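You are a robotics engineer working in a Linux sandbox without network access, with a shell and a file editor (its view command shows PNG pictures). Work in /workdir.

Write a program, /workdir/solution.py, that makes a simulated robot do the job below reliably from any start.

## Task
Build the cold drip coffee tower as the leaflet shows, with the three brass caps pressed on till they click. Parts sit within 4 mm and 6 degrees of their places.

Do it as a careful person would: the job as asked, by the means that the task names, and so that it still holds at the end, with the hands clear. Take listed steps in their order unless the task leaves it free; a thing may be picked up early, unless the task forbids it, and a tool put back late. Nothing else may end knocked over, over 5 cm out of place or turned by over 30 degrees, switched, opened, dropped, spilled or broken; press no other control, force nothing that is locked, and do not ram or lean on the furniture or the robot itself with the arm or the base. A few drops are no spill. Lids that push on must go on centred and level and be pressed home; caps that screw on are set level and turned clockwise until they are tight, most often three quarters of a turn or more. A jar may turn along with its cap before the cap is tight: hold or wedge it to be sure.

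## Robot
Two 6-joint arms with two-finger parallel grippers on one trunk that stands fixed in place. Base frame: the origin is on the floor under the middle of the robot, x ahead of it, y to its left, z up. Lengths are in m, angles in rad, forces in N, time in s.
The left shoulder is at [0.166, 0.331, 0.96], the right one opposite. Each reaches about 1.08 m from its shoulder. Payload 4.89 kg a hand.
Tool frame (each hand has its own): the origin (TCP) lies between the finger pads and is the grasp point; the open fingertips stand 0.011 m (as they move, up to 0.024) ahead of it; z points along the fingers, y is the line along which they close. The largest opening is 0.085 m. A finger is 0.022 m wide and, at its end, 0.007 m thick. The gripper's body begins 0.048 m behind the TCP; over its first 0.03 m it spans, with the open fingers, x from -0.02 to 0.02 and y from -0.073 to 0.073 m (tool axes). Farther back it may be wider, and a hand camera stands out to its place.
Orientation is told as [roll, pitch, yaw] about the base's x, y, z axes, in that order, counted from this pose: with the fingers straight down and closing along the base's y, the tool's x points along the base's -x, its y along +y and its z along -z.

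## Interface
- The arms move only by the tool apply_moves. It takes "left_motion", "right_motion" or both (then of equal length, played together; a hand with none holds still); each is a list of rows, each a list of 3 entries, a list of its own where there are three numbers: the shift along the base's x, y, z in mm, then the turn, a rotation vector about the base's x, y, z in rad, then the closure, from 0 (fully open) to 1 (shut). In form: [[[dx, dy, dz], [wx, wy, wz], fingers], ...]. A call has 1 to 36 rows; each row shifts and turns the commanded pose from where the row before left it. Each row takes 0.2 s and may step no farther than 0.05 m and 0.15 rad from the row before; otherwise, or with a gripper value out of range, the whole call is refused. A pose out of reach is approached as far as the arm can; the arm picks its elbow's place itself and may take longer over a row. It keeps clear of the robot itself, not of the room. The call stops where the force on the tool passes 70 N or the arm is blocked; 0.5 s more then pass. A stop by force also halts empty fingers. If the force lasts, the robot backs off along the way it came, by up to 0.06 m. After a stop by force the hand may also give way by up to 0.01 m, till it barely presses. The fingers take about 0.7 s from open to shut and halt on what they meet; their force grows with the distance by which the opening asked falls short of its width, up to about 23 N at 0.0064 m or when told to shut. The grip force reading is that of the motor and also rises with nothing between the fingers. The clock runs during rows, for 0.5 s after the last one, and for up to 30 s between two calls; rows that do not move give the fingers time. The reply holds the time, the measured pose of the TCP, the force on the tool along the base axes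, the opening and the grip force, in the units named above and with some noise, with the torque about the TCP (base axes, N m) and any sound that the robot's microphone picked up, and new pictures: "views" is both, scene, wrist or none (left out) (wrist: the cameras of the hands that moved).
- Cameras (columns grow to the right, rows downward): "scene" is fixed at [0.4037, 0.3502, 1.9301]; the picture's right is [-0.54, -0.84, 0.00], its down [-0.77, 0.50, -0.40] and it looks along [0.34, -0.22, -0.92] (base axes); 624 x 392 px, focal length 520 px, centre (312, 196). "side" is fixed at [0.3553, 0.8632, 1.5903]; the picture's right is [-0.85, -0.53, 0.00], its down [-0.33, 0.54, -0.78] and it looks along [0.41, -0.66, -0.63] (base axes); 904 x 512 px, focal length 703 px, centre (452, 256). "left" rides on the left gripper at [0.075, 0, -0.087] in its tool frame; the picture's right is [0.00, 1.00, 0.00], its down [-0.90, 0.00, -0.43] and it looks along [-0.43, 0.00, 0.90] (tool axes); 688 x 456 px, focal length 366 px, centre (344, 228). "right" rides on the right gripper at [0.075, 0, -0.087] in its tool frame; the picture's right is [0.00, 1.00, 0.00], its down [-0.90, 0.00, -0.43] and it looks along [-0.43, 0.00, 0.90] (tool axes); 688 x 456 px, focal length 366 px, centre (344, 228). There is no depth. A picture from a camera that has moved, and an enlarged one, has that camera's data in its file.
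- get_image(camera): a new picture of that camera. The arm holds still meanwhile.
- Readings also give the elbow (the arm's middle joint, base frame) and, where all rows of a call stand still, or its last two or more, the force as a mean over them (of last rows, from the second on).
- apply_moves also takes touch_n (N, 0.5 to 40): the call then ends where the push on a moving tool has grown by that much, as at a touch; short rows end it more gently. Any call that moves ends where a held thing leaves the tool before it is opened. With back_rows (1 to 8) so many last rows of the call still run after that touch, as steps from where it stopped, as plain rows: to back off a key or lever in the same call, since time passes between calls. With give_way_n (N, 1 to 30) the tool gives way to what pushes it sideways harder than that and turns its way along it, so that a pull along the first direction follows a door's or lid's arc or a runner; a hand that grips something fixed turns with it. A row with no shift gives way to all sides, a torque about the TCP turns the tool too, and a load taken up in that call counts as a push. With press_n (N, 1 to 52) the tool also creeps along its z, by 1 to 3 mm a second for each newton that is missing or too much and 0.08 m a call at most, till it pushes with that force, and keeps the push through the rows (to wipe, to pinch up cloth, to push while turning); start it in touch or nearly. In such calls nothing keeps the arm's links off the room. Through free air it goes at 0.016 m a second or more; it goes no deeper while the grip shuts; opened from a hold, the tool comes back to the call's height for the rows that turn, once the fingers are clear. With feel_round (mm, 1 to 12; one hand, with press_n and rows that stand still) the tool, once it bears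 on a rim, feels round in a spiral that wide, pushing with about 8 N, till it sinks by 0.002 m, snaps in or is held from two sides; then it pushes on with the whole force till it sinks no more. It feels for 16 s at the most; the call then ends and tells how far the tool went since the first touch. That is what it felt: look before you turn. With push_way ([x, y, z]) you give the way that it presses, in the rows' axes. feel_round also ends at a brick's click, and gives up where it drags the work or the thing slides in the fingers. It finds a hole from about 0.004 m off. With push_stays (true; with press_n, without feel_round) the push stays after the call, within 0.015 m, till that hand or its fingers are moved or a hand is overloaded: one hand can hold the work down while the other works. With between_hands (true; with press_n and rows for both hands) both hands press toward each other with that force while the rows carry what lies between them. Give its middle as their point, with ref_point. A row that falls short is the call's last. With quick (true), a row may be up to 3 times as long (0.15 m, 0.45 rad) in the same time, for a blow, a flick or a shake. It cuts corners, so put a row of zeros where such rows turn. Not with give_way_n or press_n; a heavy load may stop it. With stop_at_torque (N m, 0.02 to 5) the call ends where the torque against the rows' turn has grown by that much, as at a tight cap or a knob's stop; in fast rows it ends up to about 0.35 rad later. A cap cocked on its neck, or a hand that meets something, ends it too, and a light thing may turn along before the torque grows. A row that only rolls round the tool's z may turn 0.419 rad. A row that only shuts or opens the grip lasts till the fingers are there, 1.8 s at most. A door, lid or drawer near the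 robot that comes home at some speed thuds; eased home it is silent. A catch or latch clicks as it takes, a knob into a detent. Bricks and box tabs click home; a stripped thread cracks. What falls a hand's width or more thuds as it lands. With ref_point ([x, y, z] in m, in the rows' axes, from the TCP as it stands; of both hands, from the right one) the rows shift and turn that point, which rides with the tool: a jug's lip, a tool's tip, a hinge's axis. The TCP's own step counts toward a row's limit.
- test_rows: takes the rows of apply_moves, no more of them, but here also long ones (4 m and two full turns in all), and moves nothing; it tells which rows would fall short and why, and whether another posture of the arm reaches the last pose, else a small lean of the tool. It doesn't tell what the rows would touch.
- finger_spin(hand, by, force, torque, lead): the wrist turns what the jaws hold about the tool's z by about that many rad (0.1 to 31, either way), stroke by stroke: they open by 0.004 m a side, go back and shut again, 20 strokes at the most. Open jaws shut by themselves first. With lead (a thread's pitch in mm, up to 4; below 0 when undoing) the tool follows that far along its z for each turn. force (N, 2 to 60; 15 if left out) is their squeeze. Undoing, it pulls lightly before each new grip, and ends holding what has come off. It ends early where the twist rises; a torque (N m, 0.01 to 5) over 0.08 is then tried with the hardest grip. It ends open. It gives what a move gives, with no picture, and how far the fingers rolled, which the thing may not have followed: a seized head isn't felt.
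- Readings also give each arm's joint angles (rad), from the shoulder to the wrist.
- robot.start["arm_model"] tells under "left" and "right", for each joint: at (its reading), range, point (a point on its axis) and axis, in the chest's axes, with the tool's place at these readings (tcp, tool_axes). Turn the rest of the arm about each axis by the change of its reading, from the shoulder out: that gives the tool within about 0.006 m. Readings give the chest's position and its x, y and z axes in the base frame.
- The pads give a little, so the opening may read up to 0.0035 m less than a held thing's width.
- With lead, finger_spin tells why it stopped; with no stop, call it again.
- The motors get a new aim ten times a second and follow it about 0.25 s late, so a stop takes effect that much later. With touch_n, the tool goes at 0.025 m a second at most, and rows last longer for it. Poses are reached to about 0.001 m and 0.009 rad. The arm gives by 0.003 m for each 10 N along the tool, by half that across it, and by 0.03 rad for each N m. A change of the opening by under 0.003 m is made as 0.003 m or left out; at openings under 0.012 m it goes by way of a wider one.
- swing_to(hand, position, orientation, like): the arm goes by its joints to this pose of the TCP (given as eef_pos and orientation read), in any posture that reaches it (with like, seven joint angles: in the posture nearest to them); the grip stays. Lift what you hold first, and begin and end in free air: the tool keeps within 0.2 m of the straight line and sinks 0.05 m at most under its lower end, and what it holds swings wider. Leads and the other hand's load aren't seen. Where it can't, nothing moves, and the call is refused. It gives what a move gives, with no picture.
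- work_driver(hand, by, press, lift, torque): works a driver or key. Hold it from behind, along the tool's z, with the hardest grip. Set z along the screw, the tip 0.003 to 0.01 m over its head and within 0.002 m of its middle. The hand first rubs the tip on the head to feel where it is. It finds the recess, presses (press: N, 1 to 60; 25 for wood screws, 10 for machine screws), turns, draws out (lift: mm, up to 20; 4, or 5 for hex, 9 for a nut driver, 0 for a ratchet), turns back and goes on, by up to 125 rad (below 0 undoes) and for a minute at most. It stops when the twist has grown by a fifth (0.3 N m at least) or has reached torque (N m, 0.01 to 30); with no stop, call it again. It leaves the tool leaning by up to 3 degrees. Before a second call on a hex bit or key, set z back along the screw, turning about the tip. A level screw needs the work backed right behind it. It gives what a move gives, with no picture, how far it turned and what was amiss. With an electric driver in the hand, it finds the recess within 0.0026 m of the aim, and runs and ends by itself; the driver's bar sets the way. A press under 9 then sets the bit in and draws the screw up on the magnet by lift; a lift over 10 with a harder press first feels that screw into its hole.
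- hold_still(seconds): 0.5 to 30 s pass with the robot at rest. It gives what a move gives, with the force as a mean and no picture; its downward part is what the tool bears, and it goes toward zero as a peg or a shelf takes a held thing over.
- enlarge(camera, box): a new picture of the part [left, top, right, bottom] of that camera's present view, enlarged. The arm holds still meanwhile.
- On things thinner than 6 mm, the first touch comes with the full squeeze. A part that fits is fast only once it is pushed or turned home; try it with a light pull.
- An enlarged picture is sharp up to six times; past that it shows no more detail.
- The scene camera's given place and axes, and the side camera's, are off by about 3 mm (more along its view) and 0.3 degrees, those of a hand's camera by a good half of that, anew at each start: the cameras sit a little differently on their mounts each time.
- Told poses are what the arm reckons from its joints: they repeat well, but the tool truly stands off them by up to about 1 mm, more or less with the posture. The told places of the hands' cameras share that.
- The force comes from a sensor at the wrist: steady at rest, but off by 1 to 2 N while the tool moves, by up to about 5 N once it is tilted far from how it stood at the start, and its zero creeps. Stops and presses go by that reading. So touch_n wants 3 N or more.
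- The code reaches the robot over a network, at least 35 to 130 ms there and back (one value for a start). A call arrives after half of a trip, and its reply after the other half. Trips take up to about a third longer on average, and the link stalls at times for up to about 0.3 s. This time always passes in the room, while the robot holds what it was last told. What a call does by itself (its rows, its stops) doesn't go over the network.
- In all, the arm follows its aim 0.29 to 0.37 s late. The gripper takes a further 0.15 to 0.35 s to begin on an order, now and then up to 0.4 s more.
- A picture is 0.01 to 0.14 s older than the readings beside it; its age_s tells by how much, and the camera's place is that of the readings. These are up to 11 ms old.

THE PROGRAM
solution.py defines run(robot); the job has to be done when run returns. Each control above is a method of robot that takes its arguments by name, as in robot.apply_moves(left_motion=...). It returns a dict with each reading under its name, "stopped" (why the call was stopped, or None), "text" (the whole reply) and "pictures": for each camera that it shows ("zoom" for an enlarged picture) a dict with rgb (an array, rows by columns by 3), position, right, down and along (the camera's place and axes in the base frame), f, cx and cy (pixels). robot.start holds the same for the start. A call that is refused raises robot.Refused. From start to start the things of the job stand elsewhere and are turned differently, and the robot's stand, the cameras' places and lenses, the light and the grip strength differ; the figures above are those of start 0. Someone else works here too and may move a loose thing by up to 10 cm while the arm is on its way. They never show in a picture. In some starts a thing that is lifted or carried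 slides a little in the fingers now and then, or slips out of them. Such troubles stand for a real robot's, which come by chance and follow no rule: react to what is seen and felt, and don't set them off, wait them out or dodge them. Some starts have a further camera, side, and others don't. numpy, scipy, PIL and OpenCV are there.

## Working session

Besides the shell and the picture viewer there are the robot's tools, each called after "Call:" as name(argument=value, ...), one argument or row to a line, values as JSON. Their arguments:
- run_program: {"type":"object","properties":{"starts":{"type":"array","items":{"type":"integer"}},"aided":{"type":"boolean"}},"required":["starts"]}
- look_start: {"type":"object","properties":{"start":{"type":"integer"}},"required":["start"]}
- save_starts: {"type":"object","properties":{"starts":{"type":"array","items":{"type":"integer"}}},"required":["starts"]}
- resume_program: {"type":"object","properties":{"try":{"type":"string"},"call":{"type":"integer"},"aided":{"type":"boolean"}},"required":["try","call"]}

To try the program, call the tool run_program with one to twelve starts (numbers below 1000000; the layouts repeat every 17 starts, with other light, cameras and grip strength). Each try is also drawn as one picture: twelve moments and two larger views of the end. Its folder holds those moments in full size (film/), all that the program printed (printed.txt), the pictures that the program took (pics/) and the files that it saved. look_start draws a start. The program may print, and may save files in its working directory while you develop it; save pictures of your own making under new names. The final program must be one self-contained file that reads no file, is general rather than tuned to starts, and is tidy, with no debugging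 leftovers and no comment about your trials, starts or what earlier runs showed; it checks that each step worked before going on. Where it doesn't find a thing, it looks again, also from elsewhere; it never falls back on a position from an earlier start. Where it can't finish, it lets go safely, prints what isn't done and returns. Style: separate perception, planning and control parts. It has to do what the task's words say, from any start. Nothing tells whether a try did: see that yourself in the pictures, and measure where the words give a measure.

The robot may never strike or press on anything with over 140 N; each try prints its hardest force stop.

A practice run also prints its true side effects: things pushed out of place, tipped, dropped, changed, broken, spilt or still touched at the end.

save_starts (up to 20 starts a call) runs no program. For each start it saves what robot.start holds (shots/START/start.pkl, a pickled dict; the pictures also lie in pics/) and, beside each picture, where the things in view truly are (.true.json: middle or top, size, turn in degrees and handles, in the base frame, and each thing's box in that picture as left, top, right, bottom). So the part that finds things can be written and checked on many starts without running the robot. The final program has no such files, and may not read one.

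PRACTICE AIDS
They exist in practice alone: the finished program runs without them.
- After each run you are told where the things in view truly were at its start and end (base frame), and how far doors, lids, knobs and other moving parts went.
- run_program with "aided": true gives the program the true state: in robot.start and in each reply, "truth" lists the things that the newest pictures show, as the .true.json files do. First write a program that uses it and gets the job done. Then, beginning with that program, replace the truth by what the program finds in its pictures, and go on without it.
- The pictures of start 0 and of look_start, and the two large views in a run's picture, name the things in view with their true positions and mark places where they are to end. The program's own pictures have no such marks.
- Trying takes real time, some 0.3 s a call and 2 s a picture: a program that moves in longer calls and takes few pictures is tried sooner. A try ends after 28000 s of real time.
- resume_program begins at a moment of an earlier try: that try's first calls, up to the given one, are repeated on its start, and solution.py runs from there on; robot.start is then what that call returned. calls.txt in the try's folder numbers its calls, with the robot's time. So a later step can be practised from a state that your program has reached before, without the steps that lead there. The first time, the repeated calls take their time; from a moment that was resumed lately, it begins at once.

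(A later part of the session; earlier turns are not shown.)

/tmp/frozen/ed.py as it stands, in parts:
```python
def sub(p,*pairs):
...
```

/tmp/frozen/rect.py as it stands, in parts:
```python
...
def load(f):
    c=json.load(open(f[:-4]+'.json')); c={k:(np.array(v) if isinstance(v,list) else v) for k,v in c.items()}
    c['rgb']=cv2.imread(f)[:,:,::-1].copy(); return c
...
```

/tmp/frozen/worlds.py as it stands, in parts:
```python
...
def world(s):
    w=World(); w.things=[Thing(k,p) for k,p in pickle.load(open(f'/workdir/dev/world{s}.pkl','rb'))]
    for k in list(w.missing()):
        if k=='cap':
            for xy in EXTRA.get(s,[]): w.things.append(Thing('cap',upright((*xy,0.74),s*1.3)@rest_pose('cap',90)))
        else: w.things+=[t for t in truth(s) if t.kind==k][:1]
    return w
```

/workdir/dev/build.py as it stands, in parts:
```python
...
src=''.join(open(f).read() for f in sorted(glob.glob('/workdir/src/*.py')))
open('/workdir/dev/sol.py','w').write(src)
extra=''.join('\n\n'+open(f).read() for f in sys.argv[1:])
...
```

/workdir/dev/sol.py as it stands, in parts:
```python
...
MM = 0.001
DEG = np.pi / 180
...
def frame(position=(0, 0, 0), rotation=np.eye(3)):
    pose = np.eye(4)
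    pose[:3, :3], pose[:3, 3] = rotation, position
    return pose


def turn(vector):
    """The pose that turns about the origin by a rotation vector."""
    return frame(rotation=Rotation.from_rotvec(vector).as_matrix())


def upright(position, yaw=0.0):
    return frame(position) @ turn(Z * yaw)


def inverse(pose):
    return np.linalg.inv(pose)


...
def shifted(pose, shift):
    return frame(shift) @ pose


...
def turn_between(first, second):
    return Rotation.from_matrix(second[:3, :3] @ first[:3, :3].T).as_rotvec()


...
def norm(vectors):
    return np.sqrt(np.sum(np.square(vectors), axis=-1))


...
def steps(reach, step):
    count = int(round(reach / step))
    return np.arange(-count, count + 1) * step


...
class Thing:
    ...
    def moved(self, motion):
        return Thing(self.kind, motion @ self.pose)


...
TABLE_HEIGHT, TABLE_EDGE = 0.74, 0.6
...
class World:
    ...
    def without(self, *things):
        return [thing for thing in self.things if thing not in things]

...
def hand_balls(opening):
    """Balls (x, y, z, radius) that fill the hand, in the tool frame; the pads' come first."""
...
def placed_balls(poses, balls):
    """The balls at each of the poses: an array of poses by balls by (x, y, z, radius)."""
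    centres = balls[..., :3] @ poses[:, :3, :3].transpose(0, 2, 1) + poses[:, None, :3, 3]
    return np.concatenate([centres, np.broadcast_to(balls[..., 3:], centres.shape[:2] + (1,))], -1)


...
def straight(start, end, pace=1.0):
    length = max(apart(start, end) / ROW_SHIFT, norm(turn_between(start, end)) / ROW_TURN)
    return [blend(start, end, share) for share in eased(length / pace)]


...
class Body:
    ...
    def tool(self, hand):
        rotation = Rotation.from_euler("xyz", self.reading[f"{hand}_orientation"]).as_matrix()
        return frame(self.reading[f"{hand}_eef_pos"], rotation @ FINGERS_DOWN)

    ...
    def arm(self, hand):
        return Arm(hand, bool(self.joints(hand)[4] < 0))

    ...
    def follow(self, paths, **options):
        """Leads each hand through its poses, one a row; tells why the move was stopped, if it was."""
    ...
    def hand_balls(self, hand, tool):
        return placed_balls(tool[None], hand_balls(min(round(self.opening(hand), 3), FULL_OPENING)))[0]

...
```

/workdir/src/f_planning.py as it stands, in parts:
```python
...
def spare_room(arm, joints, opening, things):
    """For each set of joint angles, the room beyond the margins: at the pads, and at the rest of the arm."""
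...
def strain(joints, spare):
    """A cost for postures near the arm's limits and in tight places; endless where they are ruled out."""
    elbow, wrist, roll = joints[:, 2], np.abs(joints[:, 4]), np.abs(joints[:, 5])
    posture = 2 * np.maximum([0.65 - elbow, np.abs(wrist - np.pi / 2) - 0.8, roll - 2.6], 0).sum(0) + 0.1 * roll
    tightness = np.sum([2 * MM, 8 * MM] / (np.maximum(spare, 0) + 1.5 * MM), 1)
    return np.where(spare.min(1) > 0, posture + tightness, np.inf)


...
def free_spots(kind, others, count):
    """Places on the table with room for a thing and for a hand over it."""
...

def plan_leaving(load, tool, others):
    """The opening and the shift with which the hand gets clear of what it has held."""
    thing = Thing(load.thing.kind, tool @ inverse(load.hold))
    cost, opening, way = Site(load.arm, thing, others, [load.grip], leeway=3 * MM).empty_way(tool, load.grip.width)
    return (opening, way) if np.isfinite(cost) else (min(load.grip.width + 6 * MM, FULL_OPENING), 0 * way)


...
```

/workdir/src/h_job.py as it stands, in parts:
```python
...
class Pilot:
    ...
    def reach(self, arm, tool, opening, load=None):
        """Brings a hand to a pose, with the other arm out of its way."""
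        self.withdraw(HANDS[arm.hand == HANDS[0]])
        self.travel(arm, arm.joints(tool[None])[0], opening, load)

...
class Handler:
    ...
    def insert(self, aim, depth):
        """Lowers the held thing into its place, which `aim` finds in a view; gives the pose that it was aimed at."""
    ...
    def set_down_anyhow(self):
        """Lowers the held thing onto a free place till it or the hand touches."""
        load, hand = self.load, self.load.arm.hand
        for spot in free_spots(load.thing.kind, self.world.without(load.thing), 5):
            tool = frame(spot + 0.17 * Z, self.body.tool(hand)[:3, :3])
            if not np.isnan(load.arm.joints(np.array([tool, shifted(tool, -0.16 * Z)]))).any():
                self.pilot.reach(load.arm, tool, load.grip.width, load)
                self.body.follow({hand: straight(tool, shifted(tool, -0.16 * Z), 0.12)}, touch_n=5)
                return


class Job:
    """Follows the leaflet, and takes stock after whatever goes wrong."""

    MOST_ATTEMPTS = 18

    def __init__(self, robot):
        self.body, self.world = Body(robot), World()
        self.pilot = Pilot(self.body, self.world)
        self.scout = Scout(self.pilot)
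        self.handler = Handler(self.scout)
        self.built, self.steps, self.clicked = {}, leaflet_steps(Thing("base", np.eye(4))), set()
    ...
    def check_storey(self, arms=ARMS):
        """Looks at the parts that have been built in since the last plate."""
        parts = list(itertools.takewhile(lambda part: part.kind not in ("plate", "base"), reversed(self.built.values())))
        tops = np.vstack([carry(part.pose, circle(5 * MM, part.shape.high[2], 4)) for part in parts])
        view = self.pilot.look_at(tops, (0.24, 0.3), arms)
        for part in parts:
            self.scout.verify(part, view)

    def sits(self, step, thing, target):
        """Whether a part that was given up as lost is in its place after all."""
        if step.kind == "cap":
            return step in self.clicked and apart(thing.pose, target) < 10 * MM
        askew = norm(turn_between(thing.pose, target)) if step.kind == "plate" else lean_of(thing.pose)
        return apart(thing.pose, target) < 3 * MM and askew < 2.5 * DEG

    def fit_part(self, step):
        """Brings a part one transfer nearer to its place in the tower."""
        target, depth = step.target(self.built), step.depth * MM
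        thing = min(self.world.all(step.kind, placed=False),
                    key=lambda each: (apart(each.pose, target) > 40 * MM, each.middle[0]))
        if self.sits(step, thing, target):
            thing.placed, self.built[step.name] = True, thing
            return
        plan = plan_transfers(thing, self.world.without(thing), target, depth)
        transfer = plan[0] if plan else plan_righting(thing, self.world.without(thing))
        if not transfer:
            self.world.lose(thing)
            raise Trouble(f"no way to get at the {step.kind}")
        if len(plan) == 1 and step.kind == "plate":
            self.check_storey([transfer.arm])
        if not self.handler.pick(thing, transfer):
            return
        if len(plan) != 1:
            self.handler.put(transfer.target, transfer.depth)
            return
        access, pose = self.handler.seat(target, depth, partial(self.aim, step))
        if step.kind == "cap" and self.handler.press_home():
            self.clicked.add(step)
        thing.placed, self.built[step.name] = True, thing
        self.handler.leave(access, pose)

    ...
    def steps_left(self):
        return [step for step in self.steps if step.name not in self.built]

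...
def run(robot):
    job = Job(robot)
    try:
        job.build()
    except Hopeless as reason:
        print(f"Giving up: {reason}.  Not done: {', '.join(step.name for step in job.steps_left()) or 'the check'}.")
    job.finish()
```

```bash
cd /workdir; cat src/e_finding.py; cat dev/ed.py
```

```text
def table_grey(views, height):
    """The tint of the bare table in the views of one camera."""
    places, samples = grid(np.arange(0.62, 1.1, 0.015), np.arange(-0.45, 0.55, 0.015), [height]), []
    for view in views:
        samples.append(view.at(view.tints(), places[view.sees(places, [])]))
    samples = np.vstack(samples)
    warmth = samples[:, 1] + samples[:, 2]
    grey = np.median(samples[warmth < np.median(warmth)], 0)
    for _ in range(3):
        grey = np.median(samples[norm((samples - grey) / [0.4, 0.06, 0.06]) < 1], 0)
    return grey


@cache
def colour_samples(kind, lean=0):
    """For each colour of a thing at rest on a level at the origin, points that have this colour."""
    samples = {}
    for solid in SHAPES[kind].solids:
        if solid.colour:
            samples.setdefault(solid.colour, []).append(solid.samples(rest_pose(kind, lean)))
    return {colour: np.vstack(points) for colour, points in samples.items()}


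def body_points(thing):
    """For each colour of a thing, points in the room that have this colour."""
    pose = thing.pose @ inverse(rest_pose(thing.kind))
    return {colour: carry(pose, points) for colour, points in colour_samples(thing.kind).items()}


def all_points(things):
    return np.vstack([points for thing in things for points in body_points(thing).values()])


def colour_match(thing, views, others):
    """How well the views show a thing's colours where it is thought to be."""
    matches = []
    for colour, points in body_points(thing).items():
        shares = np.concatenate([view.at(view.share(colour), points[view.sees(points, others)]) for view in views])
        matches.append((shares.sum() + 0.5) / (len(shares) + 1))
    return np.prod(matches) ** (1 / len(matches))


class Evidence:
    """What some views show over the table, level by level, apart from the things already known."""

    CORNER, CELL, CELLS, RIM = np.array([0.59, -0.69]), 3 * MM, (190, 460), 100

    def __init__(self, views, known):
        self.views, self.masks, self.levels = views, [view.uncovered(known) for view in views], {}

    def level(self, colour, height):
        """Maps of how many views show the colour at this height, and of how many see there at all."""
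        key = colour, round(height / MM)
        if key not in self.levels:
            size, total = np.add(self.CELLS, 2 * self.RIM), 0
            corner = np.r_[self.CORNER - self.RIM * self.CELL, height]
            for view, mask in zip(self.views, self.masks):
                lens = np.array([[view.focal, 0, view.centre[0] - 0.5], [0, view.focal, view.centre[1] - 0.5], Z])
                warp = lens @ view.camera[:3, :3].T @ np.c_[Y * self.CELL, X * self.CELL, corner - view.eye]
                image = np.dstack([view.share(colour) * mask, mask]).astype(np.float32)
                ahead = np.add.outer(warp[2, 1] * np.arange(size[0]), warp[2, 0] * np.arange(size[1])) > -warp[2, 2]
                total = total + ahead[..., None] * cv2.warpPerspective(
                    image, warp, tuple(size[::-1]), flags=cv2.INTER_LINEAR | cv2.WARP_INVERSE_MAP)
            self.levels[key] = total
        return self.levels[key]

    def share(self, colour, points, stride=1, prior=0.0):
        """The colour's share among the points, with their origin at each cell in turn."""
        total = 0
        for x, y, z in points:
            row, column = self.RIM + round(x / self.CELL), self.RIM + round(y / self.CELL)
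            total = total + self.level(colour, z)[row:row + self.CELLS[0]:stride, column:column + self.CELLS[1]:stride]
        doubt = 0.3 * len(points)
        return (total[..., 0] + prior * doubt) / (total[..., 1] + doubt)

    def distinct(self, kind, pose, floor, stride):
        """How clearly a thing so posed would stand out: a board from its plane, others from the floor."""
        solid = SHAPES[kind].solids[0]
        if isinstance(solid, Block):
            return 1 - self.share(solid.colour, carry(pose, solid.border(9 * MM)), stride, prior=0.5)
        hull, ways = carry(pose, SHAPES[kind].hull), circle(1, 0, 16)
        around = hull[np.argmax(ways @ hull.T, 1)] + 12 * MM * ways
        around[:, 2] = hull[:, 2].min()
        return self.share(floor, around, stride, prior=0.5)

    def candidates(self, kind, lean, height, floor, count, square=False):
        """The likeliest poses of a thing that rests at this lean on a level."""
        samples, radius = colour_samples(kind, lean), SHAPES[kind].radius
        stride = 2 if radius > 0.07 and (lean % 180 or kind in YAW_PERIODS) else 1
        period = 0 if square else YAW_PERIODS.get(kind, 2 * np.pi if lean % 180 else 0)
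        yaws = np.linspace(0, period, int(period * radius / (4 * MM * stride)) + 1, endpoint=False)
        best, best_yaw = 0, 0
        for yaw in yaws:
            pose = upright(Z * height, yaw)
            inside = np.prod([self.share(colour, carry(pose, points), stride) for colour, points in samples.items()], 0)
            distinct = self.distinct(kind, pose @ rest_pose(kind, lean), floor, stride)
            scores = inside ** (1 / len(samples)) * (0.15 + 0.85 * distinct)
            best, best_yaw = np.maximum(best, scores), np.where(scores > best, yaw, best_yaw)
        peaks = np.argwhere((best == ndimage.maximum_filter(best, 7)) & (best > max(0.5 * best.max(), 0.12)))
        peaks = sorted(map(tuple, peaks), key=lambda peak: -best[peak])[:count]
        return [upright(np.r_[self.CORNER + np.multiply(peak, stride * self.CELL), height], best_yaw[peak])
                @ rest_pose(kind, lean) for peak in peaks]


def closest_views(thing, views, others, count):
    """The views that show the thing largest and most whole."""
    points = all_points([thing])
    merits = [view.sees(points, others).mean() / view.pixel_size(thing.middle) for view in views]
    return [views[k] for k in np.argsort(merits)[::-1][:count] if merits[k] > 0.6 * max(merits)]


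@dataclass
class Sighting:
    """A thing as some views show it: how well its edges, its colours and its silhouette agree with them."""
    thing: Thing
    support: float
    colour: float
    overlap: float
    ambiguous: bool

    @property
    def merit(self):
        """From 1 up, the thing is surely there."""
        sure = {"cap": 0.35, "globe": 0.2, "glass rack": 0.36, "chamber": 0.38, "leaflet": 0.27}
        return self.support * np.sqrt(self.colour) / sure.get(self.thing.kind, 0.42)

    @property
    def rank(self):
        """Tells the best of several sightings of one kind."""
        return self.merit * self.overlap ** 3


def resting(thing, across):
    """How a thing at rest may be off: so far across (mm), and a little in height and lean unless it lies squarely."""
    square = thing.kind in FIXTURES or lean_of(thing.pose) < 1 * DEG
    loose = not square and not is_lying_cap(thing)
    swing = min(across * MM / thing.shape.radius / DEG, 10) if not square or thing.kind in YAW_PERIODS else 0
    return Freedom.level(thing.middle, across, 0.2 * across * loose, swing, 0.4 * across * loose)


def is_lying_cap(thing):
    return thing.kind == "cap" and abs(lean_of(thing.pose) - np.pi / 2) < 1 * DEG


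class Patch:
    """The part of a view about a round thing, with each pixel's share of the thing's colours."""

    SIZE = 128

    def __init__(self, view, thing, others, reach):
        self.view, self.scale = view, view.pixel_size(thing.middle) * self.SIZE / 2.3 / (thing.shape.radius + reach)
        self.corner = view.project(thing.middle)[0] - self.SIZE / 2 / self.scale
        share = np.max([view.share(solid.colour) for solid in thing.shape.solids], 0)
        warp = np.c_[np.eye(2) * self.scale, (0.5 - self.corner) * self.scale - 0.5]
        self.share, self.shown = (cv2.warpAffine(image.astype(np.float32), warp, (self.SIZE,) * 2)
                                  for image in (share, view.uncovered(others, thing.bottom)))

    def pixels(self, points):
        return (self.view.project(points)[0] - self.corner) * self.scale

    def silhouette(self, thing):
        mask = np.zeros_like(self.share)
        for solid in thing.shape.solids:
            rings = np.round(8 * self.pixels(carry(thing.pose, solid.hull)) - 4).astype(np.int32).reshape(-1, 16, 2)
            for pair in zip(rings, np.roll(rings, 1, 0)):
                cv2.fillConvexPoly(mask, cv2.convexHull(np.vstack(pair)), 1, shift=3)
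        return mask

    def gains(self, thing, shifts):
        """For each shift, how much of its colours the thing's silhouette covers, less how much else."""
        gains = cv2.filter2D((self.share - 0.4) * self.shown, -1, self.silhouette(thing), borderType=cv2.BORDER_CONSTANT)
        return ndimage.map_coordinates(gains, self.pixels(thing.middle + shifts).T[::-1], order=1)

    def areas(self, thing):
        """The area that the silhouette shares with the colours about it, and the area of both, its rim left out."""
        inside = self.silhouette(thing)
        depth = ndimage.distance_transform_edt(inside) - ndimage.distance_transform_edt(1 - inside)
        core, around = self.shown * (depth > 1.2 + 0.8 * self.scale), self.shown * (depth < 0) * (depth > -7)
        return np.sum(core * self.share), np.sum(core + around * self.share)


def overlap(thing, patches):
    return np.divide(*np.sum([patch.areas(thing) for patch in patches] + [(1, 1)], 0))


def spun(thing, yaw, shift=(0, 0, 0)):
    """The motion that turns a thing about the upright through its middle, and shifts it."""
    return twisted(np.eye(4), np.r_[shift, Z * yaw], thing.middle)


def likely_turns(thing, patches, reach):
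    """The motions that best lay a tipped thing on its colours: the best of all, and the best one end for end."""
    yaws, shifts = np.arange(0, 360, 6) * DEG, grid(*[steps(reach, 1 * MM)] * 2, [0])
    gains = np.array([sum(patch.gains(thing.moved(spun(thing, yaw)), shifts) for patch in patches) for yaw in yaws])
    best = gains.max(1)
    other = np.where(np.cos(yaws - yaws[best.argmax()]) < -0.7, best, -np.inf)
    return [spun(thing, yaws[k], shifts[gains[k].argmax()]) for k in (best.argmax(), other.argmax())]


def fit_lying_cap(thing, views, others, patches):
    """The fits, with their scores, of a lying cap either way round."""
    for start in likely_turns(thing, patches, 12 * MM) + [np.eye(4)]:
        fit = EdgeFitter([thing], views, others).fit(resting(thing.moved(start), 1), 3, 0.8 * MM, start)
        yield fit, fit.support * fit.seen ** 0.7 * overlap(thing.moved(fit.motion), patches) ** 3


def fit_square(thing, views, others):
    """The fits, with their scores, of the base or a plate in each quarter turn, as its pins or holes tell them."""
    whole, marks = EdgeFitter([thing], views, others), Thing(f"{thing.kind} marks", thing.pose)
    rough = whole.fit(resting(thing, 3.5), 3, 1.5 * MM).motion
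    for quarter in range(4):
        start = rough @ thing.pose @ turn(Z * quarter * np.pi / 2) @ inverse(thing.pose)
        fit = EdgeFitter([marks], views, others).fit(Freedom.level(carry(rough, thing.middle), 1.2, 0, 2.2), 3, 1.5 * MM, start)
        score = (fit.support * fit.seen + 3 * (quarter == 0)) / (fit.seen + 20)
        yield whole.fit(resting(thing.moved(fit.motion), 0.8), 3, 1.0 * MM, fit.motion), score


def confirm(thing, views, others):
    """Fits a thing near a guessed pose, also in the other turns that look much alike, and rates the result."""
    close = closest_views(thing, views, others, 3)
    patches = [Patch(view, thing, others, 12 * MM) for view in close if thing.kind not in YAW_PERIODS]
    if patches and is_lying_cap(thing):
        scored = fit_lying_cap(thing, close, others, patches)
    elif thing.kind in ("base", "plate"):
        scored = fit_square(thing, close, others)
    else:
        slack, period = 2.5 if thing.kind == "leaflet" else 1, YAW_PERIODS.get(thing.kind, 2 * np.pi)
        fitter, freedom = EdgeFitter([thing], close, others), resting(thing, 3.5 * slack)
        fits = [fitter.fit(freedom, 3, 1.5 * slack * MM, spun(thing, yaw)) for yaw in np.arange(0, 6.2, period)]
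        scored = [(max(fits, key=lambda each: each.support), 1)]
    (fit, score), *rivals = sorted(scored, key=lambda each: -each[1])
    thing = thing.moved(fit.motion)
    colour = colour_match(thing, close or views, others)
    ambiguous = any(1.4 * each > score and norm(turn_between(fit.motion, rival.motion)) > 30 * DEG
                    for rival, each in rivals)
    return Sighting(thing, fit.support * min(fit.seen / 15, 1), colour, overlap(thing, patches), ambiguous)


def collides(thing, others):
    points = all_points([thing])
    twins = any(other.kind == thing.kind and norm(other.middle - thing.middle) < 18 * MM for other in others)
    return twins or np.mean(distance_to(others, points, 1 * MM) < -1 * MM) > 0.15


class Finder:
    """Looks through the views taken so far for the things that the world lacks."""

    # How the things lie ready that don't stand on the table: the lean, the height and the colour of what is under them.
    USUAL_REST = {"plate": (0, STAND_HEIGHT * MM, "grey"), "long post": (0, 10 * MM, "white"),
                  "short post": (0, 10 * MM, "white"), "cap": (90, 0, "grey"), "leaflet": (-62, 0, "grey")}

    def __init__(self, world, close_views, far_views, checked=()):
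        self.world, self.close_views, self.views = world, close_views, close_views + far_views
        self.checked = checked

    def was_checked(self, thing):
        return any(norm(thing.middle - place) < 15 * MM for place in self.checked)

    def guesses(self, kind, count):
        """Batches of poses to try for a kind of thing, the more usual ones first."""
        evidence = Evidence(self.views, self.world.things)
        if kind in RACK_SLOTS:
            yield self.world.free_slots(kind)
        lean, height, floor = self.USUAL_REST.get(kind, (0, 0, "grey"))
        if kind in FIXTURES:
            yield evidence.candidates(kind, lean, TABLE_HEIGHT, floor, count + 2, square=True)
        yield evidence.candidates(kind, lean, TABLE_HEIGHT + height, floor, 2 * count + 1)

    def find(self, kind):
        """Adds the sure sightings of a kind to the world, and returns the doubtful ones, best first."""
        doubtful = []
        for batch in self.guesses(kind, self.world.missing()[kind]):
            sightings = [confirm(Thing(kind, pose), self.close_views, self.world.things) for pose in batch]
            for sighting in sorted(sightings, key=lambda each: -each.rank):
                if sighting.merit > 0.62 and not collides(sighting.thing, self.world.things):
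                    if sighting.merit < 1 or (sighting.ambiguous and not self.was_checked(sighting.thing)):
                        doubtful.append(sighting)
                        continue
                    self.world.add(sighting.thing)
                    if kind not in self.world.missing():
                        return []
        return sorted(doubtful, key=lambda each: -each.merit)


def fit_illusion(thing, view, others):
    """How much nearer or farther the view shows a thing whose place is known, as a fit along the line of sight."""
    ray = unit(thing.middle - view.eye)
    twists = np.r_[[np.r_[ray * 2.5 * MM, 0, 0, 0]], Freedom.level(thing.middle, 0.2, 0).twists]
    fit = EdgeFitter([thing], [view], others).fit(Freedom(twists, thing.middle), 1, 0.8 * MM)
    return Fit(frame(ray * (ray @ fit.motion[:3, 3])), fit.support, fit.seen)


def slides(thing, tool, opening):
    """The motions by which a held thing may have slid down and swung round, and still be what parts the pads."""
    pivot, closing, lengthwise = carry(tool, Z * 10 * MM), tool[:3, 1], thing.pose[:3, 2]
    if abs(lengthwise @ closing) > 0.7:
        lengthwise = tool[:3, 2]
    length = 20 * MM if thing.kind == "plate" else max(thing.shape.high[2], 20 * MM)
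    for along, across, swing in grid(steps(length, 11 * MM), steps(11 * MM, 11 * MM), steps(90, 15) * DEG):
        shift = along * lengthwise + across * np.cross(closing, lengthwise)
        motion = twisted(np.eye(4), np.r_[0, 0, 0, closing * swing], pivot) @ frame(shift)
        moved = thing.moved(motion)
        if moved.middle[2] < thing.middle[2] + 8 * MM and abs(pad_gap(moved, tool, opening) + 1 * MM) < 2 * MM:
            yield motion


def fit_in_hand(thing, tool, opening, view, others, usual_support):
    """Fits a held thing; tells too whether it has slid or turned between the pads."""
    def freedom(slide, swing):
        twists = Freedom.about(tool, (slide, 0.3, slide), (0.3, swing, 0.3)).twists
        return Freedom(twists[[0, 2, 4, 1, 3, 5]], carry(tool, Z * 10 * MM))

    fitter, wide = EdgeFitter([thing], [view], others, rise=0), freedom(3.2, 3.5)
    kept = fitter.fit(freedom(0.7, 0.7), 3, 0.8 * MM)
    if kept.support > 0.85 * usual_support:
        return kept, False
    trials = fitter.trials(wide, 3, 2.5 * MM)
    starts = sorted(slides(thing, tool, opening), key=lambda start: -fitter.search(start, wide, trials, 2.5 * MM)[0])
    fits = [fitter.fit(wide, 3, 1.5 * MM, start) for start in [np.eye(4)] + starts[:12]]
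    slid = fitter.fit(freedom(1.5, 1.5), 3, 0.8 * MM, max(fits, key=partial(weight_of, kept)).motion)
    return (slid, True) if weight_of(kept, slid) > kept.support + 0.1 else (kept, False)


def weight_of(rival, fit):
    """A fit's support, lessened where it rests on far fewer edges than its rival's."""
    return fit.support * min(fit.seen / (0.6 * rival.seen + 5), 1)


def fit_bearers(step, built, view, things):
    """Fits the tower about a step's place as a whole, then each part that is to bear the next one.

    Gives the whole's fit and the bearers as this view shows them.
    """
    seat = step.target(built)[:3, 3]
    near = [part for part in built.values() if part.position[2] + part.shape.high[2] > seat[2] - 40 * MM]
    others = [thing for thing in things if thing not in near]
    whole = EdgeFitter(near, [view], others).fit(Freedom.level(seat, 1.6, 0, 0.2))
    motion = whole.motion if whole.support > 0.3 else np.eye(4)
    shown = {part: part.moved(motion) for part in near}
    bearers = {}
    for name in step.bearers:
        part = shown[built[name]]
        around = others + [each for each in shown.values() if each is not part]
        own = EdgeFitter([part], [view], around).fit(Freedom.level(seat, 0.5, 0))
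        bearers[name] = part.moved(own.motion) if own.support > 0.35 else part
    return whole, bearers
def sub(p,*pairs):
    p='/workdir/'+p; s=open(p).read()
    for a,b in pairs:
        if isinstance(a,tuple):
            i=s.index(a[0]); j=s.index(a[1],i) if a[1] else len(s); s=s[:i]+b+s[j:]
        else:
            assert a in s,(p,a[:70]); s=s.replace(a,b)
    open(p,'w').write(s)
```

```bash
cd /workdir; cat src/c_robot_model.py src/d_perception.py
```

```text
# ============================================================================
# The robot's shape and kinematics
# ============================================================================

FULL_OPENING = 0.0852
FINGERS_DOWN = np.diag([-1.0, 1.0, -1.0])
CAMERA_PITCH = 25.49 * DEG
# The hand camera in the tool frame; its axes are the picture's right, its down and the view.
CAMERA_MOUNT = frame((0.075, 0, -0.087), np.array([
    [0, -np.cos(CAMERA_PITCH), -np.sin(CAMERA_PITCH)], [1, 0, 0],
    [0, -np.sin(CAMERA_PITCH), np.cos(CAMERA_PITCH)]]))


def fingertip(opening):
    """How far the fingertips stand ahead of the TCP."""
    return np.sqrt(0.05715 ** 2 - (opening / 2 - 0.0055) ** 2) - 0.0325


def pad_gap(thing, tool, opening):
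    """The gap between a thing and the nearer pad's face; below zero where it is pressed in."""
    faces = grid(steps(11, 1.375) * MM, [-opening / 2, opening / 2], fingertip(opening) - np.r_[0:37:2] * MM)
    return thing.shape.distance(carry(inverse(thing.pose) @ tool, faces), 5 * MM).min()


@cache
def hand_balls(opening):
    """Balls (x, y, z, radius) that fill the hand, in the tool frame; the pads' come first."""
    half, tip = opening / 2 / MM, fingertip(opening) / MM
    pads = [(x, half + 3.7, tip - back, 3.7) for x in (-7.3, -2.4, 2.4, 7.3) for back in (3.7, 9, 15, 22, 29, 35)]
    pads += [(x, half + y, tip - 0.5, 0.5) for x in (-10.5, 10.5) for y in (0.5, 6.5)]
    links = [(x, half + 9, tip - back, 5) for x in (-3.5, 3.5) for back in (10, 18, 26, 34)]
    elbow = np.array([np.interp(half, (0, 12, 28, 43), (56, 59, 63, 64)),
                      np.interp(half, (0, 12, 28, 43), (-64, -69, -78, -87))])
    knuckle, heel = np.array([half + 25, tip - 49]), np.array([half + 8, tip - 44])
    for x in (-8, 8):
        links += [(x, *(knuckle + share * (elbow - knuckle)), 7.5) for share in np.linspace(0, 1, 5)]
        links += [(x, *(heel + knuckle) / 2, 7.5)]
        links += [(1.5 * x, *(heel + share * ([13, -78] - heel)), 7.5) for share in np.linspace(0, 0.75, 4)]
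    body = [(x, y, -59, 11) for x in (-9, 9) for y in (-13, 0, 13)]
    body += [(0, y, -80, 21) for y in (-24, 0, 24)] + [(0, y, -82, 13) for y in (-48, 48)]
    body += [(x, y, -112, 15) for x, y, _ in circle(25, 0, 8)]
    body += [(0, 0, z, 42) for z in (-140, -170, -200, -230, -255, -274)]
    body += [(x, y, -285, 22) for x, y, _ in circle(25, 0, 6)]
    body += [(x, y, z, 10) for x in (-36, -46) for y in (-7, 7) for z in (-90, -102, -114)]
    body += [(79, 0, -100, 23), (58, 0, -112, 11), (45, 0, -119, 11)]
    mirrored = [[(x, side * y, z, r) for side in (1, -1) for x, y, z, r in balls] for balls in (pads, links)]
    return np.array(mirrored[0] + mirrored[1] + body) * MM


PAD_BALLS = 56


def placed_balls(poses, balls):
    """The balls at each of the poses: an array of poses by balls by (x, y, z, radius)."""
    centres = balls[..., :3] @ poses[:, :3, :3].transpose(0, 2, 1) + poses[:, None, :3, 3]
    return np.concatenate([centres, np.broadcast_to(balls[..., 3:], centres.shape[:2] + (1,))], -1)


@dataclass(frozen=True)
class Arm:
    """One arm in one posture of its wrist.  The left arm is the mirror image of the right one."""
    hand: str
    flipped: bool = False

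    SHOULDER = np.array([0.06, -0.42, 0.96])
    UPPER_ARM, FOREARM, ASIDE, WRIST, HAND = 0.425, 0.392, 0.134, 0.1, 0.242
    LIMITS = np.array([(-2.9, 2.9), (-1.6, 1.9), (0.2, 2.75), (-1.1, 4.7), (-2.85, 2.85), (-2.98, 2.98)]).T

    @property
    def mirror(self):
        return np.diag([1, 1 if self.hand == "right" else -1, 1, 1.0])

    @property
    def threshold(self):
        """Joint angles in free air, from which the wrist is swung into its other posture."""
        return np.array([-0.75, 0.0, 1.6, 0.2, -0.55 if self.flipped else 0.55, 0.0])

    @staticmethod
    def plane(swing):
        """The level directions along and across the arm."""
        along = np.stack([np.cos(swing), np.sin(swing), 0 * swing], -1)
        return along, np.cross(Z, along)

    def joints(self, poses):
        """The six joint angles for each tool pose; NaN where it is out of reach."""
        poses, sign = self.mirror @ poses @ self.mirror, -1 if self.flipped else 1
        side, pointing = poses[:, :3, 0], poses[:, :3, 2]
        wrist = poses[:, :3, 3] - self.HAND * pointing - self.SHOULDER
        with np.errstate(invalid="ignore"):
            swing = np.arctan2(wrist[:, 1], wrist[:, 0]) - np.arcsin(self.ASIDE / norm(wrist[:, :2]))
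            along, across = self.plane(swing)
            slope = np.arctan2(np.sum(pointing * along, 1), pointing[:, 2]) % (2 * np.pi) - sign * np.pi / 2
            link = np.sin(slope)[:, None] * along + np.cos(slope)[:, None] * Z
            out, up = np.sum((wrist - self.WRIST * link) * along, 1), (wrist - self.WRIST * link)[:, 2]
            bend = (out ** 2 + up ** 2 - self.UPPER_ARM ** 2 - self.FOREARM ** 2) / (2 * self.UPPER_ARM * self.FOREARM)
            elbow = np.arccos(bend)
            lift = np.arctan2(out, up) - np.arctan2(self.FOREARM * np.sin(elbow), self.UPPER_ARM + self.FOREARM * bend)
            roll = np.arctan2(np.sum(side * np.cross(link, pointing), 1), -np.sum(side * link, 1))
            joints = np.c_[swing, lift, elbow, lift + elbow + np.pi / 2 - slope,
                           sign * np.arccos(np.sum(pointing * across, 1)), roll]
        allowed = np.all((joints > self.LIMITS[0]) & (joints < self.LIMITS[1]), 1) & (np.abs(joints[:, 4]) > 0.3)
        return np.where(allowed[:, None], joints, np.nan)

    def chain(self, joints):
        """The directions of the upper arm, the forearm, the wrist's link and across the arm."""
        along, across = self.plane(joints[:, 0])
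        lift, elbow, pitch = joints[:, 1:4].T
        slopes = lift, lift + elbow, lift + elbow + np.pi / 2 - pitch
        return *(np.sin(slope)[:, None] * along + np.cos(slope)[:, None] * Z for slope in slopes), across

    def poses(self, joints):
        upper, fore, link, across = self.chain(joints)
        yaw, roll = joints[:, 4:5], joints[:, 5:6]
        pointing = np.cos(yaw) * across + np.sin(yaw) * np.cross(across, link)
        side = np.sin(roll) * np.cross(link, pointing) - np.cos(roll) * link
        poses = np.tile(np.eye(4), (len(joints), 1, 1))
        poses[:, :3] = np.stack([side, np.cross(pointing, side), pointing,
                                 self.SHOULDER + self.UPPER_ARM * upper + self.FOREARM * fore + self.ASIDE * across
                                 + self.WRIST * link + self.HAND * pointing], -1)
        return self.mirror @ poses @ self.mirror

    def balls(self, joints):
        """Balls that fill the arm's links, for each set of joint angles; the wrist's come last."""
        rim = circle(0.025, 0, 6)[:, :2]
        shares = [(s, 0, 0, 0.138, 0, 0.062) for s in np.linspace(0.2, 1, 6)] + [(1, 0, 0, 0.06, 0, 0.062)]
        shares += [(1, s, 0, 0.007, 0, 0.06 if s < 0.1 else 0.044) for s in np.linspace(0, 1, 10)]
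        shares += [(1, 1, 0, aside, 0, 0.044) for aside in (-0.015, 0.05, 0.09)]
        shares += [(1, 1, up / self.WRIST, -0.036, out, 0.022) for up, out in rim]
        shares += [(1, 1, -0.036 / self.WRIST, self.ASIDE + aside, out, 0.022) for aside, out in rim]
        shares += [(1, 1, s, self.ASIDE, 0, 0.044) for s in (-0.15, 0.25, 0.65, 1)]
        shares = np.array(shares) * [self.UPPER_ARM, self.FOREARM, self.WRIST, 1, 1, 1]
        *_, link, across = chain = self.chain(joints)
        centres = self.SHOULDER + np.einsum("bk,knj->nbj", shares[:, :5], [*chain, np.cross(across, link)])
        radii = np.broadcast_to(shares[:, 5:], centres.shape[:2] + (1,))
        return np.concatenate([centres @ self.mirror[:3, :3], radii], -1)


# ============================================================================
# Perception
# ============================================================================

# The limits of each colour in (brightness, red over green, green over blue), against the table's grey.
COLOURS = {
    "grey": [(-0.7, 0.25), (-0.06, 0.06), (-0.06, 0.06)],
    "white": [(0.17, 2), (-0.03, 0.09), (-0.05, 0.09)],
    "black": [(-4, -0.55), (-0.12, 0.08), (-0.15, 0.08)],
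    "steel": [(-1.6, -0.1), (-0.1, 0.07), (-0.15, 0.07)],
    "glass": [(-0.8, 0.6), (-0.25, -0.045), (-0.1, 0.1)],
    "walnut": [(-1.7, 0.1), (0.16, 0.5), (0.0, 0.29)],
    "beech": [(-0.9, 0.5), (0.1, 0.25), (0.2, 0.44)],
    "brass": [(-1.6, 1), (0.02, 0.45), (0.4, 2)],
}
COLOUR_BLUR = (0.1, 0.03, 0.05)


def in_sight(eye, points, things):
    """Which points have nothing opaque between them and the eye."""
    marks, rays = np.r_[1:8, 8:60:2.5, 60:300:5] * MM, eye - points
    probes = points[:, None] + unit(rays)[:, None] * np.minimum(marks, norm(rays)[:, None])[..., None]
    inside = distance_to(things, probes.reshape(-1, 3), 1 * MM, opaque=True) < -0.3 * MM
    return ~inside.reshape(-1, len(marks)).any(1)


class View:
    """A picture and the camera that took it."""

    def __init__(self, picture, camera, blockers=np.zeros((0, 4)), grey=None):
        self.picture, self.rgb = picture, np.asarray(picture["rgb"])
        self.focal, self.centre = picture["f"], np.array([picture["cx"], picture["cy"]])
        self.size = np.array(self.rgb.shape[1::-1])
        self.camera, self.eye, self.blockers, self.grey = camera, camera[:3, 3], blockers, grey
        self.gradients, self.shares = {}, {}

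    def taken_from(self, camera, blockers):
        """The same picture, with the camera and the robot thought to be elsewhere."""
        return View(self.picture, camera, blockers, self.grey)

    def tints(self):
        red, green, blue = cv2.split(np.log(cv2.GaussianBlur(self.rgb.astype(np.float32), (0, 0), 0.7) + 8))
        return np.dstack([(red + green + blue) / 3, red - green, green - blue])

    def share(self, colour):
        """For each pixel, how well it fits the colour, from 0 to 1."""
        if colour not in self.shares:
            tints, (low, high) = self.tints() - np.float32(self.grey), np.float32(COLOURS[colour]).T
            depth = np.minimum(tints - low, high - tints) / np.float32(COLOUR_BLUR)
            self.shares[colour] = np.clip(0.5 + depth.min(2), 0, 1).astype(np.float16)
        return self.shares[colour]

    def at(self, image, points):
        columns, rows = self.project(points)[0].astype(int).T
        return image[rows, columns].astype(float)

    def robot_mask(self):
        mask = np.zeros(self.rgb.shape[:2], np.uint8)
        for pixel, depth, radius in zip(*self.project(self.blockers[:, :3]), self.blockers[:, 3]):
            if depth > radius + 15 * MM:
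                cv2.circle(mask, tuple(map(int, pixel)), int(self.focal * (1.15 * radius + 1.5 * MM) / depth), 1, -1)
        return mask

    def mask(self, things, colour=None, floor=0.0):
        """The pixels of the things' solids that have this colour, if one is named, and rise over the floor's height."""
        mask = np.zeros(self.rgb.shape[:2], np.uint8)
        for thing in things:
            for solid in thing.shape.solids:
                corners = carry(thing.pose, solid.hull)
                pixels, depth = self.project(corners)
                if colour in (None, solid.colour) and depth.min() > 20 * MM and corners[:, 2].max() > floor + 2 * MM:
                    hull = cv2.convexHull(pixels.astype(np.int32))
                    cv2.fillConvexPoly(mask, hull, 1)
                    cv2.polylines(mask, [hull], True, 1, 4)
        return mask

    def uncovered(self, things, floor=0.0):
        return 1 - (self.robot_mask() | self.mask(things, floor=floor))

    def project(self, points):
        """Pixels (from the picture's corner) and depths of points."""
        local = (points - self.eye) @ self.camera[:3, :3]
        depth = np.maximum(local[..., 2], 1e-3)
        return self.centre + self.focal * local[..., :2] / depth[..., None], depth

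    def pixel_size(self, point):
        return self.project(point)[1] / self.focal

    def frames(self, pixels, border=3):
        return np.all((pixels > border) & (pixels < self.size - border), -1)

    def pixel_motion(self, points, motions):
        """How the pixels of points move with their motions (points by motions by 3)."""
        pixels, depth = self.project(points)
        local = motions @ self.camera[:3, :3]
        sideways = local[..., :2] - ((pixels - self.centre) / self.focal)[:, None] * local[..., 2:]
        return sideways * (self.focal / depth)[:, None, None]

    def behind_robot(self, points):
        rays, centres = points - self.eye, self.blockers[:, :3] - self.eye
        along = unit(rays) @ centres.T
        hit = np.sum(centres ** 2, 1) - along ** 2 < (self.blockers[:, 3] + 1.5 * MM) ** 2
        return np.any(hit & (along > 0) & (along < norm(rays)[:, None]), 1)

    def sees(self, points, things):
        """Which points lie in the picture with nothing opaque before them."""
        seen = self.frames(self.project(points)[0]) & ~self.behind_robot(points)
        seen[seen] = in_sight(self.eye, points[seen], things)
        return seen

    def tensor(self, shrink):
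        """The products of the gradients, summed over brightness and colour, in the picture shrunk by this factor."""
        if shrink not in self.gradients:
            image = cv2.resize(self.rgb.astype(np.float32), None, fx=1 / shrink, fy=1 / shrink,
                               interpolation=cv2.INTER_AREA)
            image = np.log(cv2.GaussianBlur(image, (0, 0), 0.8) + 30)
            grey = image.mean(2, keepdims=True)
            image = np.concatenate([grey, 1.2 * cv2.GaussianBlur(image - grey, (0, 0), 0.6)], 2)
            dx, dy = (cv2.Scharr(image, -1, *order, scale=1 / 32) for order in ((1, 0), (0, 1)))
            self.gradients[shrink] = np.dstack([(dx * dx).sum(2), (dx * dy).sum(2), (dy * dy).sum(2)])
        return self.gradients[shrink]

    def contrast(self, pixels, normals, detail):
        """Squared contrast across and along edges through the pixels, at a scale of `detail` pixels."""
        shrink = 2 ** max(int(np.log2(max(detail, 1))), 0)
        where = (pixels / shrink - 0.5).astype(np.float32)
        xx, xy, yy = np.moveaxis(cv2.remap(self.tensor(shrink), where, None, cv2.INTER_LINEAR), -1, 0)
        nx, ny = normals[:, :1], normals[:, 1:]
        across = xx * nx * nx + 2 * xy * nx * ny + yy * ny * ny
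        return across, xx + yy - across


FAINT_EDGE = 0.022


@dataclass
class Freedom:
    """How a pose may be wrong: twists of one standard deviation about a pivot."""
    twists: np.ndarray
    pivot: np.ndarray

    @classmethod
    def about(cls, pose, shifts, turns=(0, 0, 0)):
        """Shifts (mm) along and turns (degrees) about the axes of a pose."""
        axes, none = pose[:3, :3].T, np.zeros((3, 3))
        twists = np.block([[axes * np.c_[shifts] * MM, none], [none, axes * np.c_[turns] * DEG]])
        return cls(twists[norm(twists) > 0], pose[:3, 3].copy())

    @classmethod
    def level(cls, pivot, across, up, swing=0.0, lean=0.0):
        """Shifts across and up (mm), a swing about the upright and a lean (degrees)."""
        sizes = np.r_[across * MM, across * MM, up * MM, lean * DEG, lean * DEG, swing * DEG]
        twists = np.diag(sizes)[[0, 1, 5, 2, 3, 4]]
        return cls(twists[norm(twists) > 0], np.array(pivot))

    def motions(self, points):
        return self.twists[:, :3] + np.cross(self.twists[:, 3:], (points - self.pivot)[:, None])

    def apply(self, pose, amounts):
        return twisted(pose, amounts @ self.twists, self.pivot)


@dataclass
class Fit:
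    """A motion that brings some things onto their picture, and the share of their edges that bear it out."""
    motion: np.ndarray
    support: float = 0.0
    seen: float = 0.0


class EdgeFitter:
    """Finds the common motion that lays some things' edges on the edges in some views.

    Without being moved, the things may seem wider by about `swell`, and higher by about `rise`.
    """

    def __init__(self, parts, views, others=(), swell=0.3 * MM, rise=0.4 * MM):
        self.parts, self.views, self.others, self.swell, self.rise = parts, views, list(others), swell, rise

    def edges(self, motion):
        """For each view, the edge points that it sees after the motion, with their directions and weights."""
        moved, result = [part.moved(motion) for part in self.parts], []
        for view in self.views:
            outlines = []
            for part, there in zip(self.parts, moved):
                points, tangents, outward, weights = part.shape.outline(carry(inverse(there.pose), view.eye))
                directions = np.stack([tangents, outward], 1) @ there.pose[:3, :3].T
                outlines.append((carry(part.pose, points), directions, weights))
            points, directions, weights = (np.concatenate(column) for column in zip(*outlines))
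            seen = view.sees(carry(motion, points), self.others + moved)
            if seen.sum() >= 8:
                result.append((view, points[seen], directions[seen], weights[seen]))
        return result

    @staticmethod
    def in_picture(view, points, directions):
        along = unit(view.pixel_motion(points, directions[:, :1])[:, 0])
        return *view.project(points), along[:, ::-1] * [1, -1]

    def search(self, start, freedom, amounts, detail):
        """The best score of the edges at any row of amounts, and that row."""
        scores, total = np.zeros(len(amounts)), 1e-9
        for view, points, directions, weights in self.edges(start):
            points = carry(start, points)
            pixels, depth, normals = self.in_picture(view, points, directions)
            moved = pixels[:, None] + amounts @ view.pixel_motion(points, freedom.motions(points))
            across, along = view.contrast(moved, normals, detail * view.focal / np.median(depth))
            scores += weights @ (np.maximum(across - 3 * along, 0) / (across + along + (2 * FAINT_EDGE) ** 2))
            total += weights.sum()
        best = np.argmax(scores / total - 0.004 * np.sum(amounts ** 2, 1))
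        return scores[best] / (total + 20), amounts[best]

    def measure(self, view, points, directions, reach):
        """The offsets (m) from model edges to the picture's nearest edges, and how clear those are."""
        pixels, depth, normals = self.in_picture(view, points, directions)
        scale = view.focal / np.median(depth)
        detail = max(reach * scale / 4, 1.0)
        spread = max(reach * scale, 2.0)
        offsets = np.linspace(-1.5, 1.5, 19) * spread
        across, along = view.contrast(pixels[:, None] + normals[:, None] * offsets[:, None], normals, detail)
        strength = np.sqrt(np.maximum(across, 0))
        clear = np.maximum(across - 2 * along, 0) / (across + along + FAINT_EDGE ** 2)
        peak = (strength[:, 1:-1] >= strength[:, :-2]) & (strength[:, 1:-1] > strength[:, 2:])
        merit = peak * (clear * strength ** 0.25)[:, 1:-1] * np.exp(-(offsets[1:-1] / spread) ** 2)
        rows, best = np.arange(len(points)), merit.argmax(1) + 1
        before, top, after = (strength[rows, best + k] for k in (-1, 0, 1))
        fine = np.clip(0.5 * (after - before) / np.maximum(2 * top - before - after, 1e-9), -1, 1)
        offset = (offsets[best] + fine * (offsets[1] - offsets[0])) * depth / view.focal
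        return normals * (depth / view.focal)[:, None], offset, clear[rows, best] * peak.any(1), spread / scale

    def refine(self, start, freedom, amounts, reaches):
        fit, amounts = Fit(freedom.apply(start, amounts)), np.r_[amounts, 0, 0]
        for reach in reaches:
            edges = self.edges(fit.motion)
            for _ in range(3):
                matrix, pull, found, total = np.eye(len(amounts)), -amounts, 0.0, 0.0
                for view, points, directions, weights in edges:
                    points = carry(fit.motion, points)
                    seeming = np.stack([self.swell * directions[:, 1], self.rise * Z + 0 * points], 1)
                    normals, offset, clear, spread = self.measure(view, points + amounts[-2:] @ seeming, directions, reach)
                    motions = np.concatenate([freedom.motions(points), seeming], 1)
                    slopes = np.einsum("nkj,nj->nk", view.pixel_motion(points, motions), normals)
                    near = 1 / (1 + (2.5 * offset / spread) ** 2)
                    noise = np.hypot(0.15 * MM, spread / 4) ** 2 * max(len(points) / 12, 1)
                    weighted = slopes.T * (weights * clear * near / noise)
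                    matrix, pull = matrix + weighted @ slopes, pull + weighted @ offset
                    found += weights @ (np.minimum(clear / 0.4, 1) * (np.abs(offset) < 0.6 * spread))
                    total += weights.sum()
                amounts = amounts + np.linalg.solve(matrix, pull)
                fit = Fit(freedom.apply(start, amounts[:-2]), found / max(total, 1), total)
        return fit

    def trials(self, freedom, searched, step):
        """Rows of amounts along the first few twists, in steps of this size."""
        lever = np.r_[1, 1, 1, [0.7 * max(part.shape.radius for part in self.parts)] * 3]
        return grid(*[steps(2.5, min(step / size, 2.5)) if k < searched else [0.0]
                      for k, size in enumerate(norm(freedom.twists * lever))])

    def fit(self, freedom, searched=2, step=1.0 * MM, start=np.eye(4)):
        """Searches along the first few twists, then refines all of them."""
        _, amounts = self.search(start, freedom, self.trials(freedom, searched, step), step)
        return self.refine(start, freedom, amounts, [1.5 * step, 0.9 * MM, 0.5 * MM])


class PadEdges:
    """The straight edges of the open finger pads, as the hand's camera sees them."""

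    LINES = [((11.5, 43.7, -25), (11.5, 43.7, 5)), ((11.5, 48.8, -25), (11.5, 48.8, 5)),
             ((-10.5, 42.6, -20), (-10.5, 42.6, 5)), ((-5.5, 42.6, 11), (6.5, 42.6, 11)),
             ((11.5, 44, 7.2), (11.5, 48.4, 7.2)), ((11.5, 44, -26.4), (11.5, 48.4, -26.4))]
    at, colour, trust = np.zeros(3), "glass", 1.0
    hull = corners = np.array([[-11, -50, -27], [11, 50, 11]]) * MM

    def edges(self, eye):
        for (start, end), side in itertools.product(self.LINES, (1, -1)):
            start, end = (np.array(point) * [1, side, 1] * MM for point in (start, end))
            for share in (0, 1 / 3, 2 / 3):
                yield line_edge(start + share * (end - start), start + (share + 1 / 3) * (end - start))


SHAPES["pads"] = Shape(PadEdges())


def calibrate_mount(views):
    """Where a hand's camera truly sits in the tool frame, from its views of the open fingers."""
    views = [View(view.picture, CAMERA_MOUNT) for view in views]
    freedom = Freedom.about(CAMERA_MOUNT, (2, 2, 2.5), (0.15, 0.15, 0.15))
    fit = EdgeFitter([Thing("pads", np.eye(4))], views, swell=0, rise=0).fit(freedom, searched=3, step=0.6 * MM)
    return inverse(fit.motion) @ CAMERA_MOUNT if fit.support > 0.4 else CAMERA_MOUNT
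```

```bash
cd /workdir; rm -rf /tmp/src_026; cp -r src /tmp/src_026; cat > /tmp/e1.py <<'EOF'
import sys; sys.path.insert(0,'/workdir/dev')
from ed import sub
sub('src/f_planning.py',('''def plan_leaving(''','''def plan_setting_down(load, tool, others):
    """Poses of the tool, the best first, in which it all but sets its load down on a free place, however that sits."""
    thing, options = Thing(load.thing.kind, tool @ inverse(load.hold)), []
    rightings = [np.eye(4), turn(Rotation.align_vectors(-Z, tool[:3, 2])[0].as_rotvec())]
    for spot, righting, yaw in itertools.product(free_spots(thing.kind, others, 5), rightings, steps(180, 30) * DEG):
        motion = upright(spot, yaw) @ righting @ frame(-thing.middle)
        balls, bottom = placed_balls((motion @ tool)[None], hand_balls(load.grip.width))[0], thing.moved(motion).bottom
        lowest = min(bottom, np.min(balls[:, 2] - balls[:, 3]))
        low = shifted(motion @ tool, Z * (TABLE_HEIGHT + 10 * MM - lowest))
        joints = load.arm.joints(np.array([shifted(low, Z * height) for height in np.linspace(0, 0.08, 5)]))
        cost = strain(joints, spare_room(load.arm, joints, load.grip.width, others)).max()
        if np.isfinite(cost):
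            options.append((cost + 40 * (bottom - lowest) + 0.5 * norm(turn_between(tool, low)), low))
    return [low for _, low in sorted(options, key=lambda option: option[0])]


def plan_leaving('''))
sub('src/h_job.py',(('''        for spot in free_spots(load.thing.kind, self.world.without(load.thing), 5):''','''

class Job:'''),'''        for low in plan_setting_down(load, self.body.tool(hand), self.world.without(load.thing))[:4]:
            try:
                self.pilot.reach(load.arm, shifted(low, 0.07 * Z), load.grip.width, load)
            except NoWay:
                continue
            self.body.follow({hand: straight(self.body.tool(hand), shifted(low, -0.04 * Z), 0.12)}, touch_n=5)
            return
'''),
('''            self.check_storey([transfer.arm])
''','''            self.check_storey([transfer.arm])
            target = step.target(self.built)
'''),
('''        print(f"Giving up: {reason}.  Not done: {', '.join(step.name for step in job.steps_left()) or 'the check'}.")
''','''        print(f"Giving up: {reason}.  Not done: {', '.join(step.name for step in job.steps_left()) or 'the check'}.")
    for step in job.steps:
        if step.kind == "cap" and step.name in job.built and step not in job.clicked:
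            print(f"Not sure to be done: {step.name} wasn't heard to click.")
'''))
EOF
python /tmp/e1.py && python dev/build.py && cat /tmp/t13.py | head -50; cat /tmp/t23.py | head -40
```

```text
import sys,time,io,contextlib; sys.path.insert(0,'/workdir/dev')
from data import *
np.set_printoptions(precision=3,suppress=True,linewidth=170)
for s in map(int,sys.argv[1:]):
    V,m=survey(s); T=truth(s); w=World(); F=Finder(w,V['left'][1:]+V['right'][1:],V['scene'][1:]); t0=time.time(); D=[]
    buf=io.StringIO()
    with contextlib.redirect_stdout(buf):
        for kind in KIT: D+=F.find(kind)
    low=[l for l in buf.getvalue().splitlines() if float(l.split()[-2])*float(l.split()[-1])**.5<0.5]
    err=[(t.kind,round(min([norm(t.position-o.position)/MM for o in w.all(t.kind)]+[999]),1)) for t in T]
    print(s,'%.0fs'%(time.time()-t0),w.missing(),[e for e in err if e[1]>2.5],[(d.thing.kind,d.thing.position,round(d.support,2),round(d.colour,2)) for d in D],low)
    pickle.dump([(t.kind,t.pose) for t in w.things],open(f'/workdir/dev/world{s}.pkl','wb'))
import sys,time; sys.path.insert(0,'/workdir/dev')
from worlds import *
def tilt(g): 
    z=g.hold[:3,2]; x=g.hold[:3,0]; return 'E' if abs(g.hold[2,1])>.9 else round(np.degrees(np.arctan2(-x[2],-z[2])))
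def desc(p): return '+'.join(f'{x.arm.hand[0]}{"F"*x.arm.flipped}{tilt(x.grip)}/{x.cost:.1f}' for x in p) or 'FAIL'
for s in map(int,sys.argv[1:]):
    w=world(s); w0=[Thing(t.kind,t.pose) for t in w.things]; built={'base':w.all('base')[0]}; line=[]; t0=time.time()
    for st in leaflet_steps(built['base']):
        T=st.target(built); c=sorted(w.all(st.kind,False),key=lambda t:t.position[0])
        if not c: line.append(st.kind+' NONE'); continue
        th=c[0]; p=plan_transfers(th,w.without(th),T,st.depth*MM); d=desc(p)
        if not p or p[0].cost>6:
            i=w.things.index(th); d+=f'{th.middle[:2].round(2)}'+'>'+desc(plan_transfers(w0[i],w0[:i]+w0[i+1:],T,st.depth*MM,w.without(th)))
        if 'FAIL' in d or len(p)>1 or p[0].cost>5.5: line.append(st.name[:3]+':'+d)
        th.pose=T; th.placed=True; built[st.name]=th
    print(s,built['base'].position[:2].round(2),round(yaw_of(built['base'].pose)/DEG),'%.0fs'%(time.time()-t0),' '.join(line),flush=True)
```

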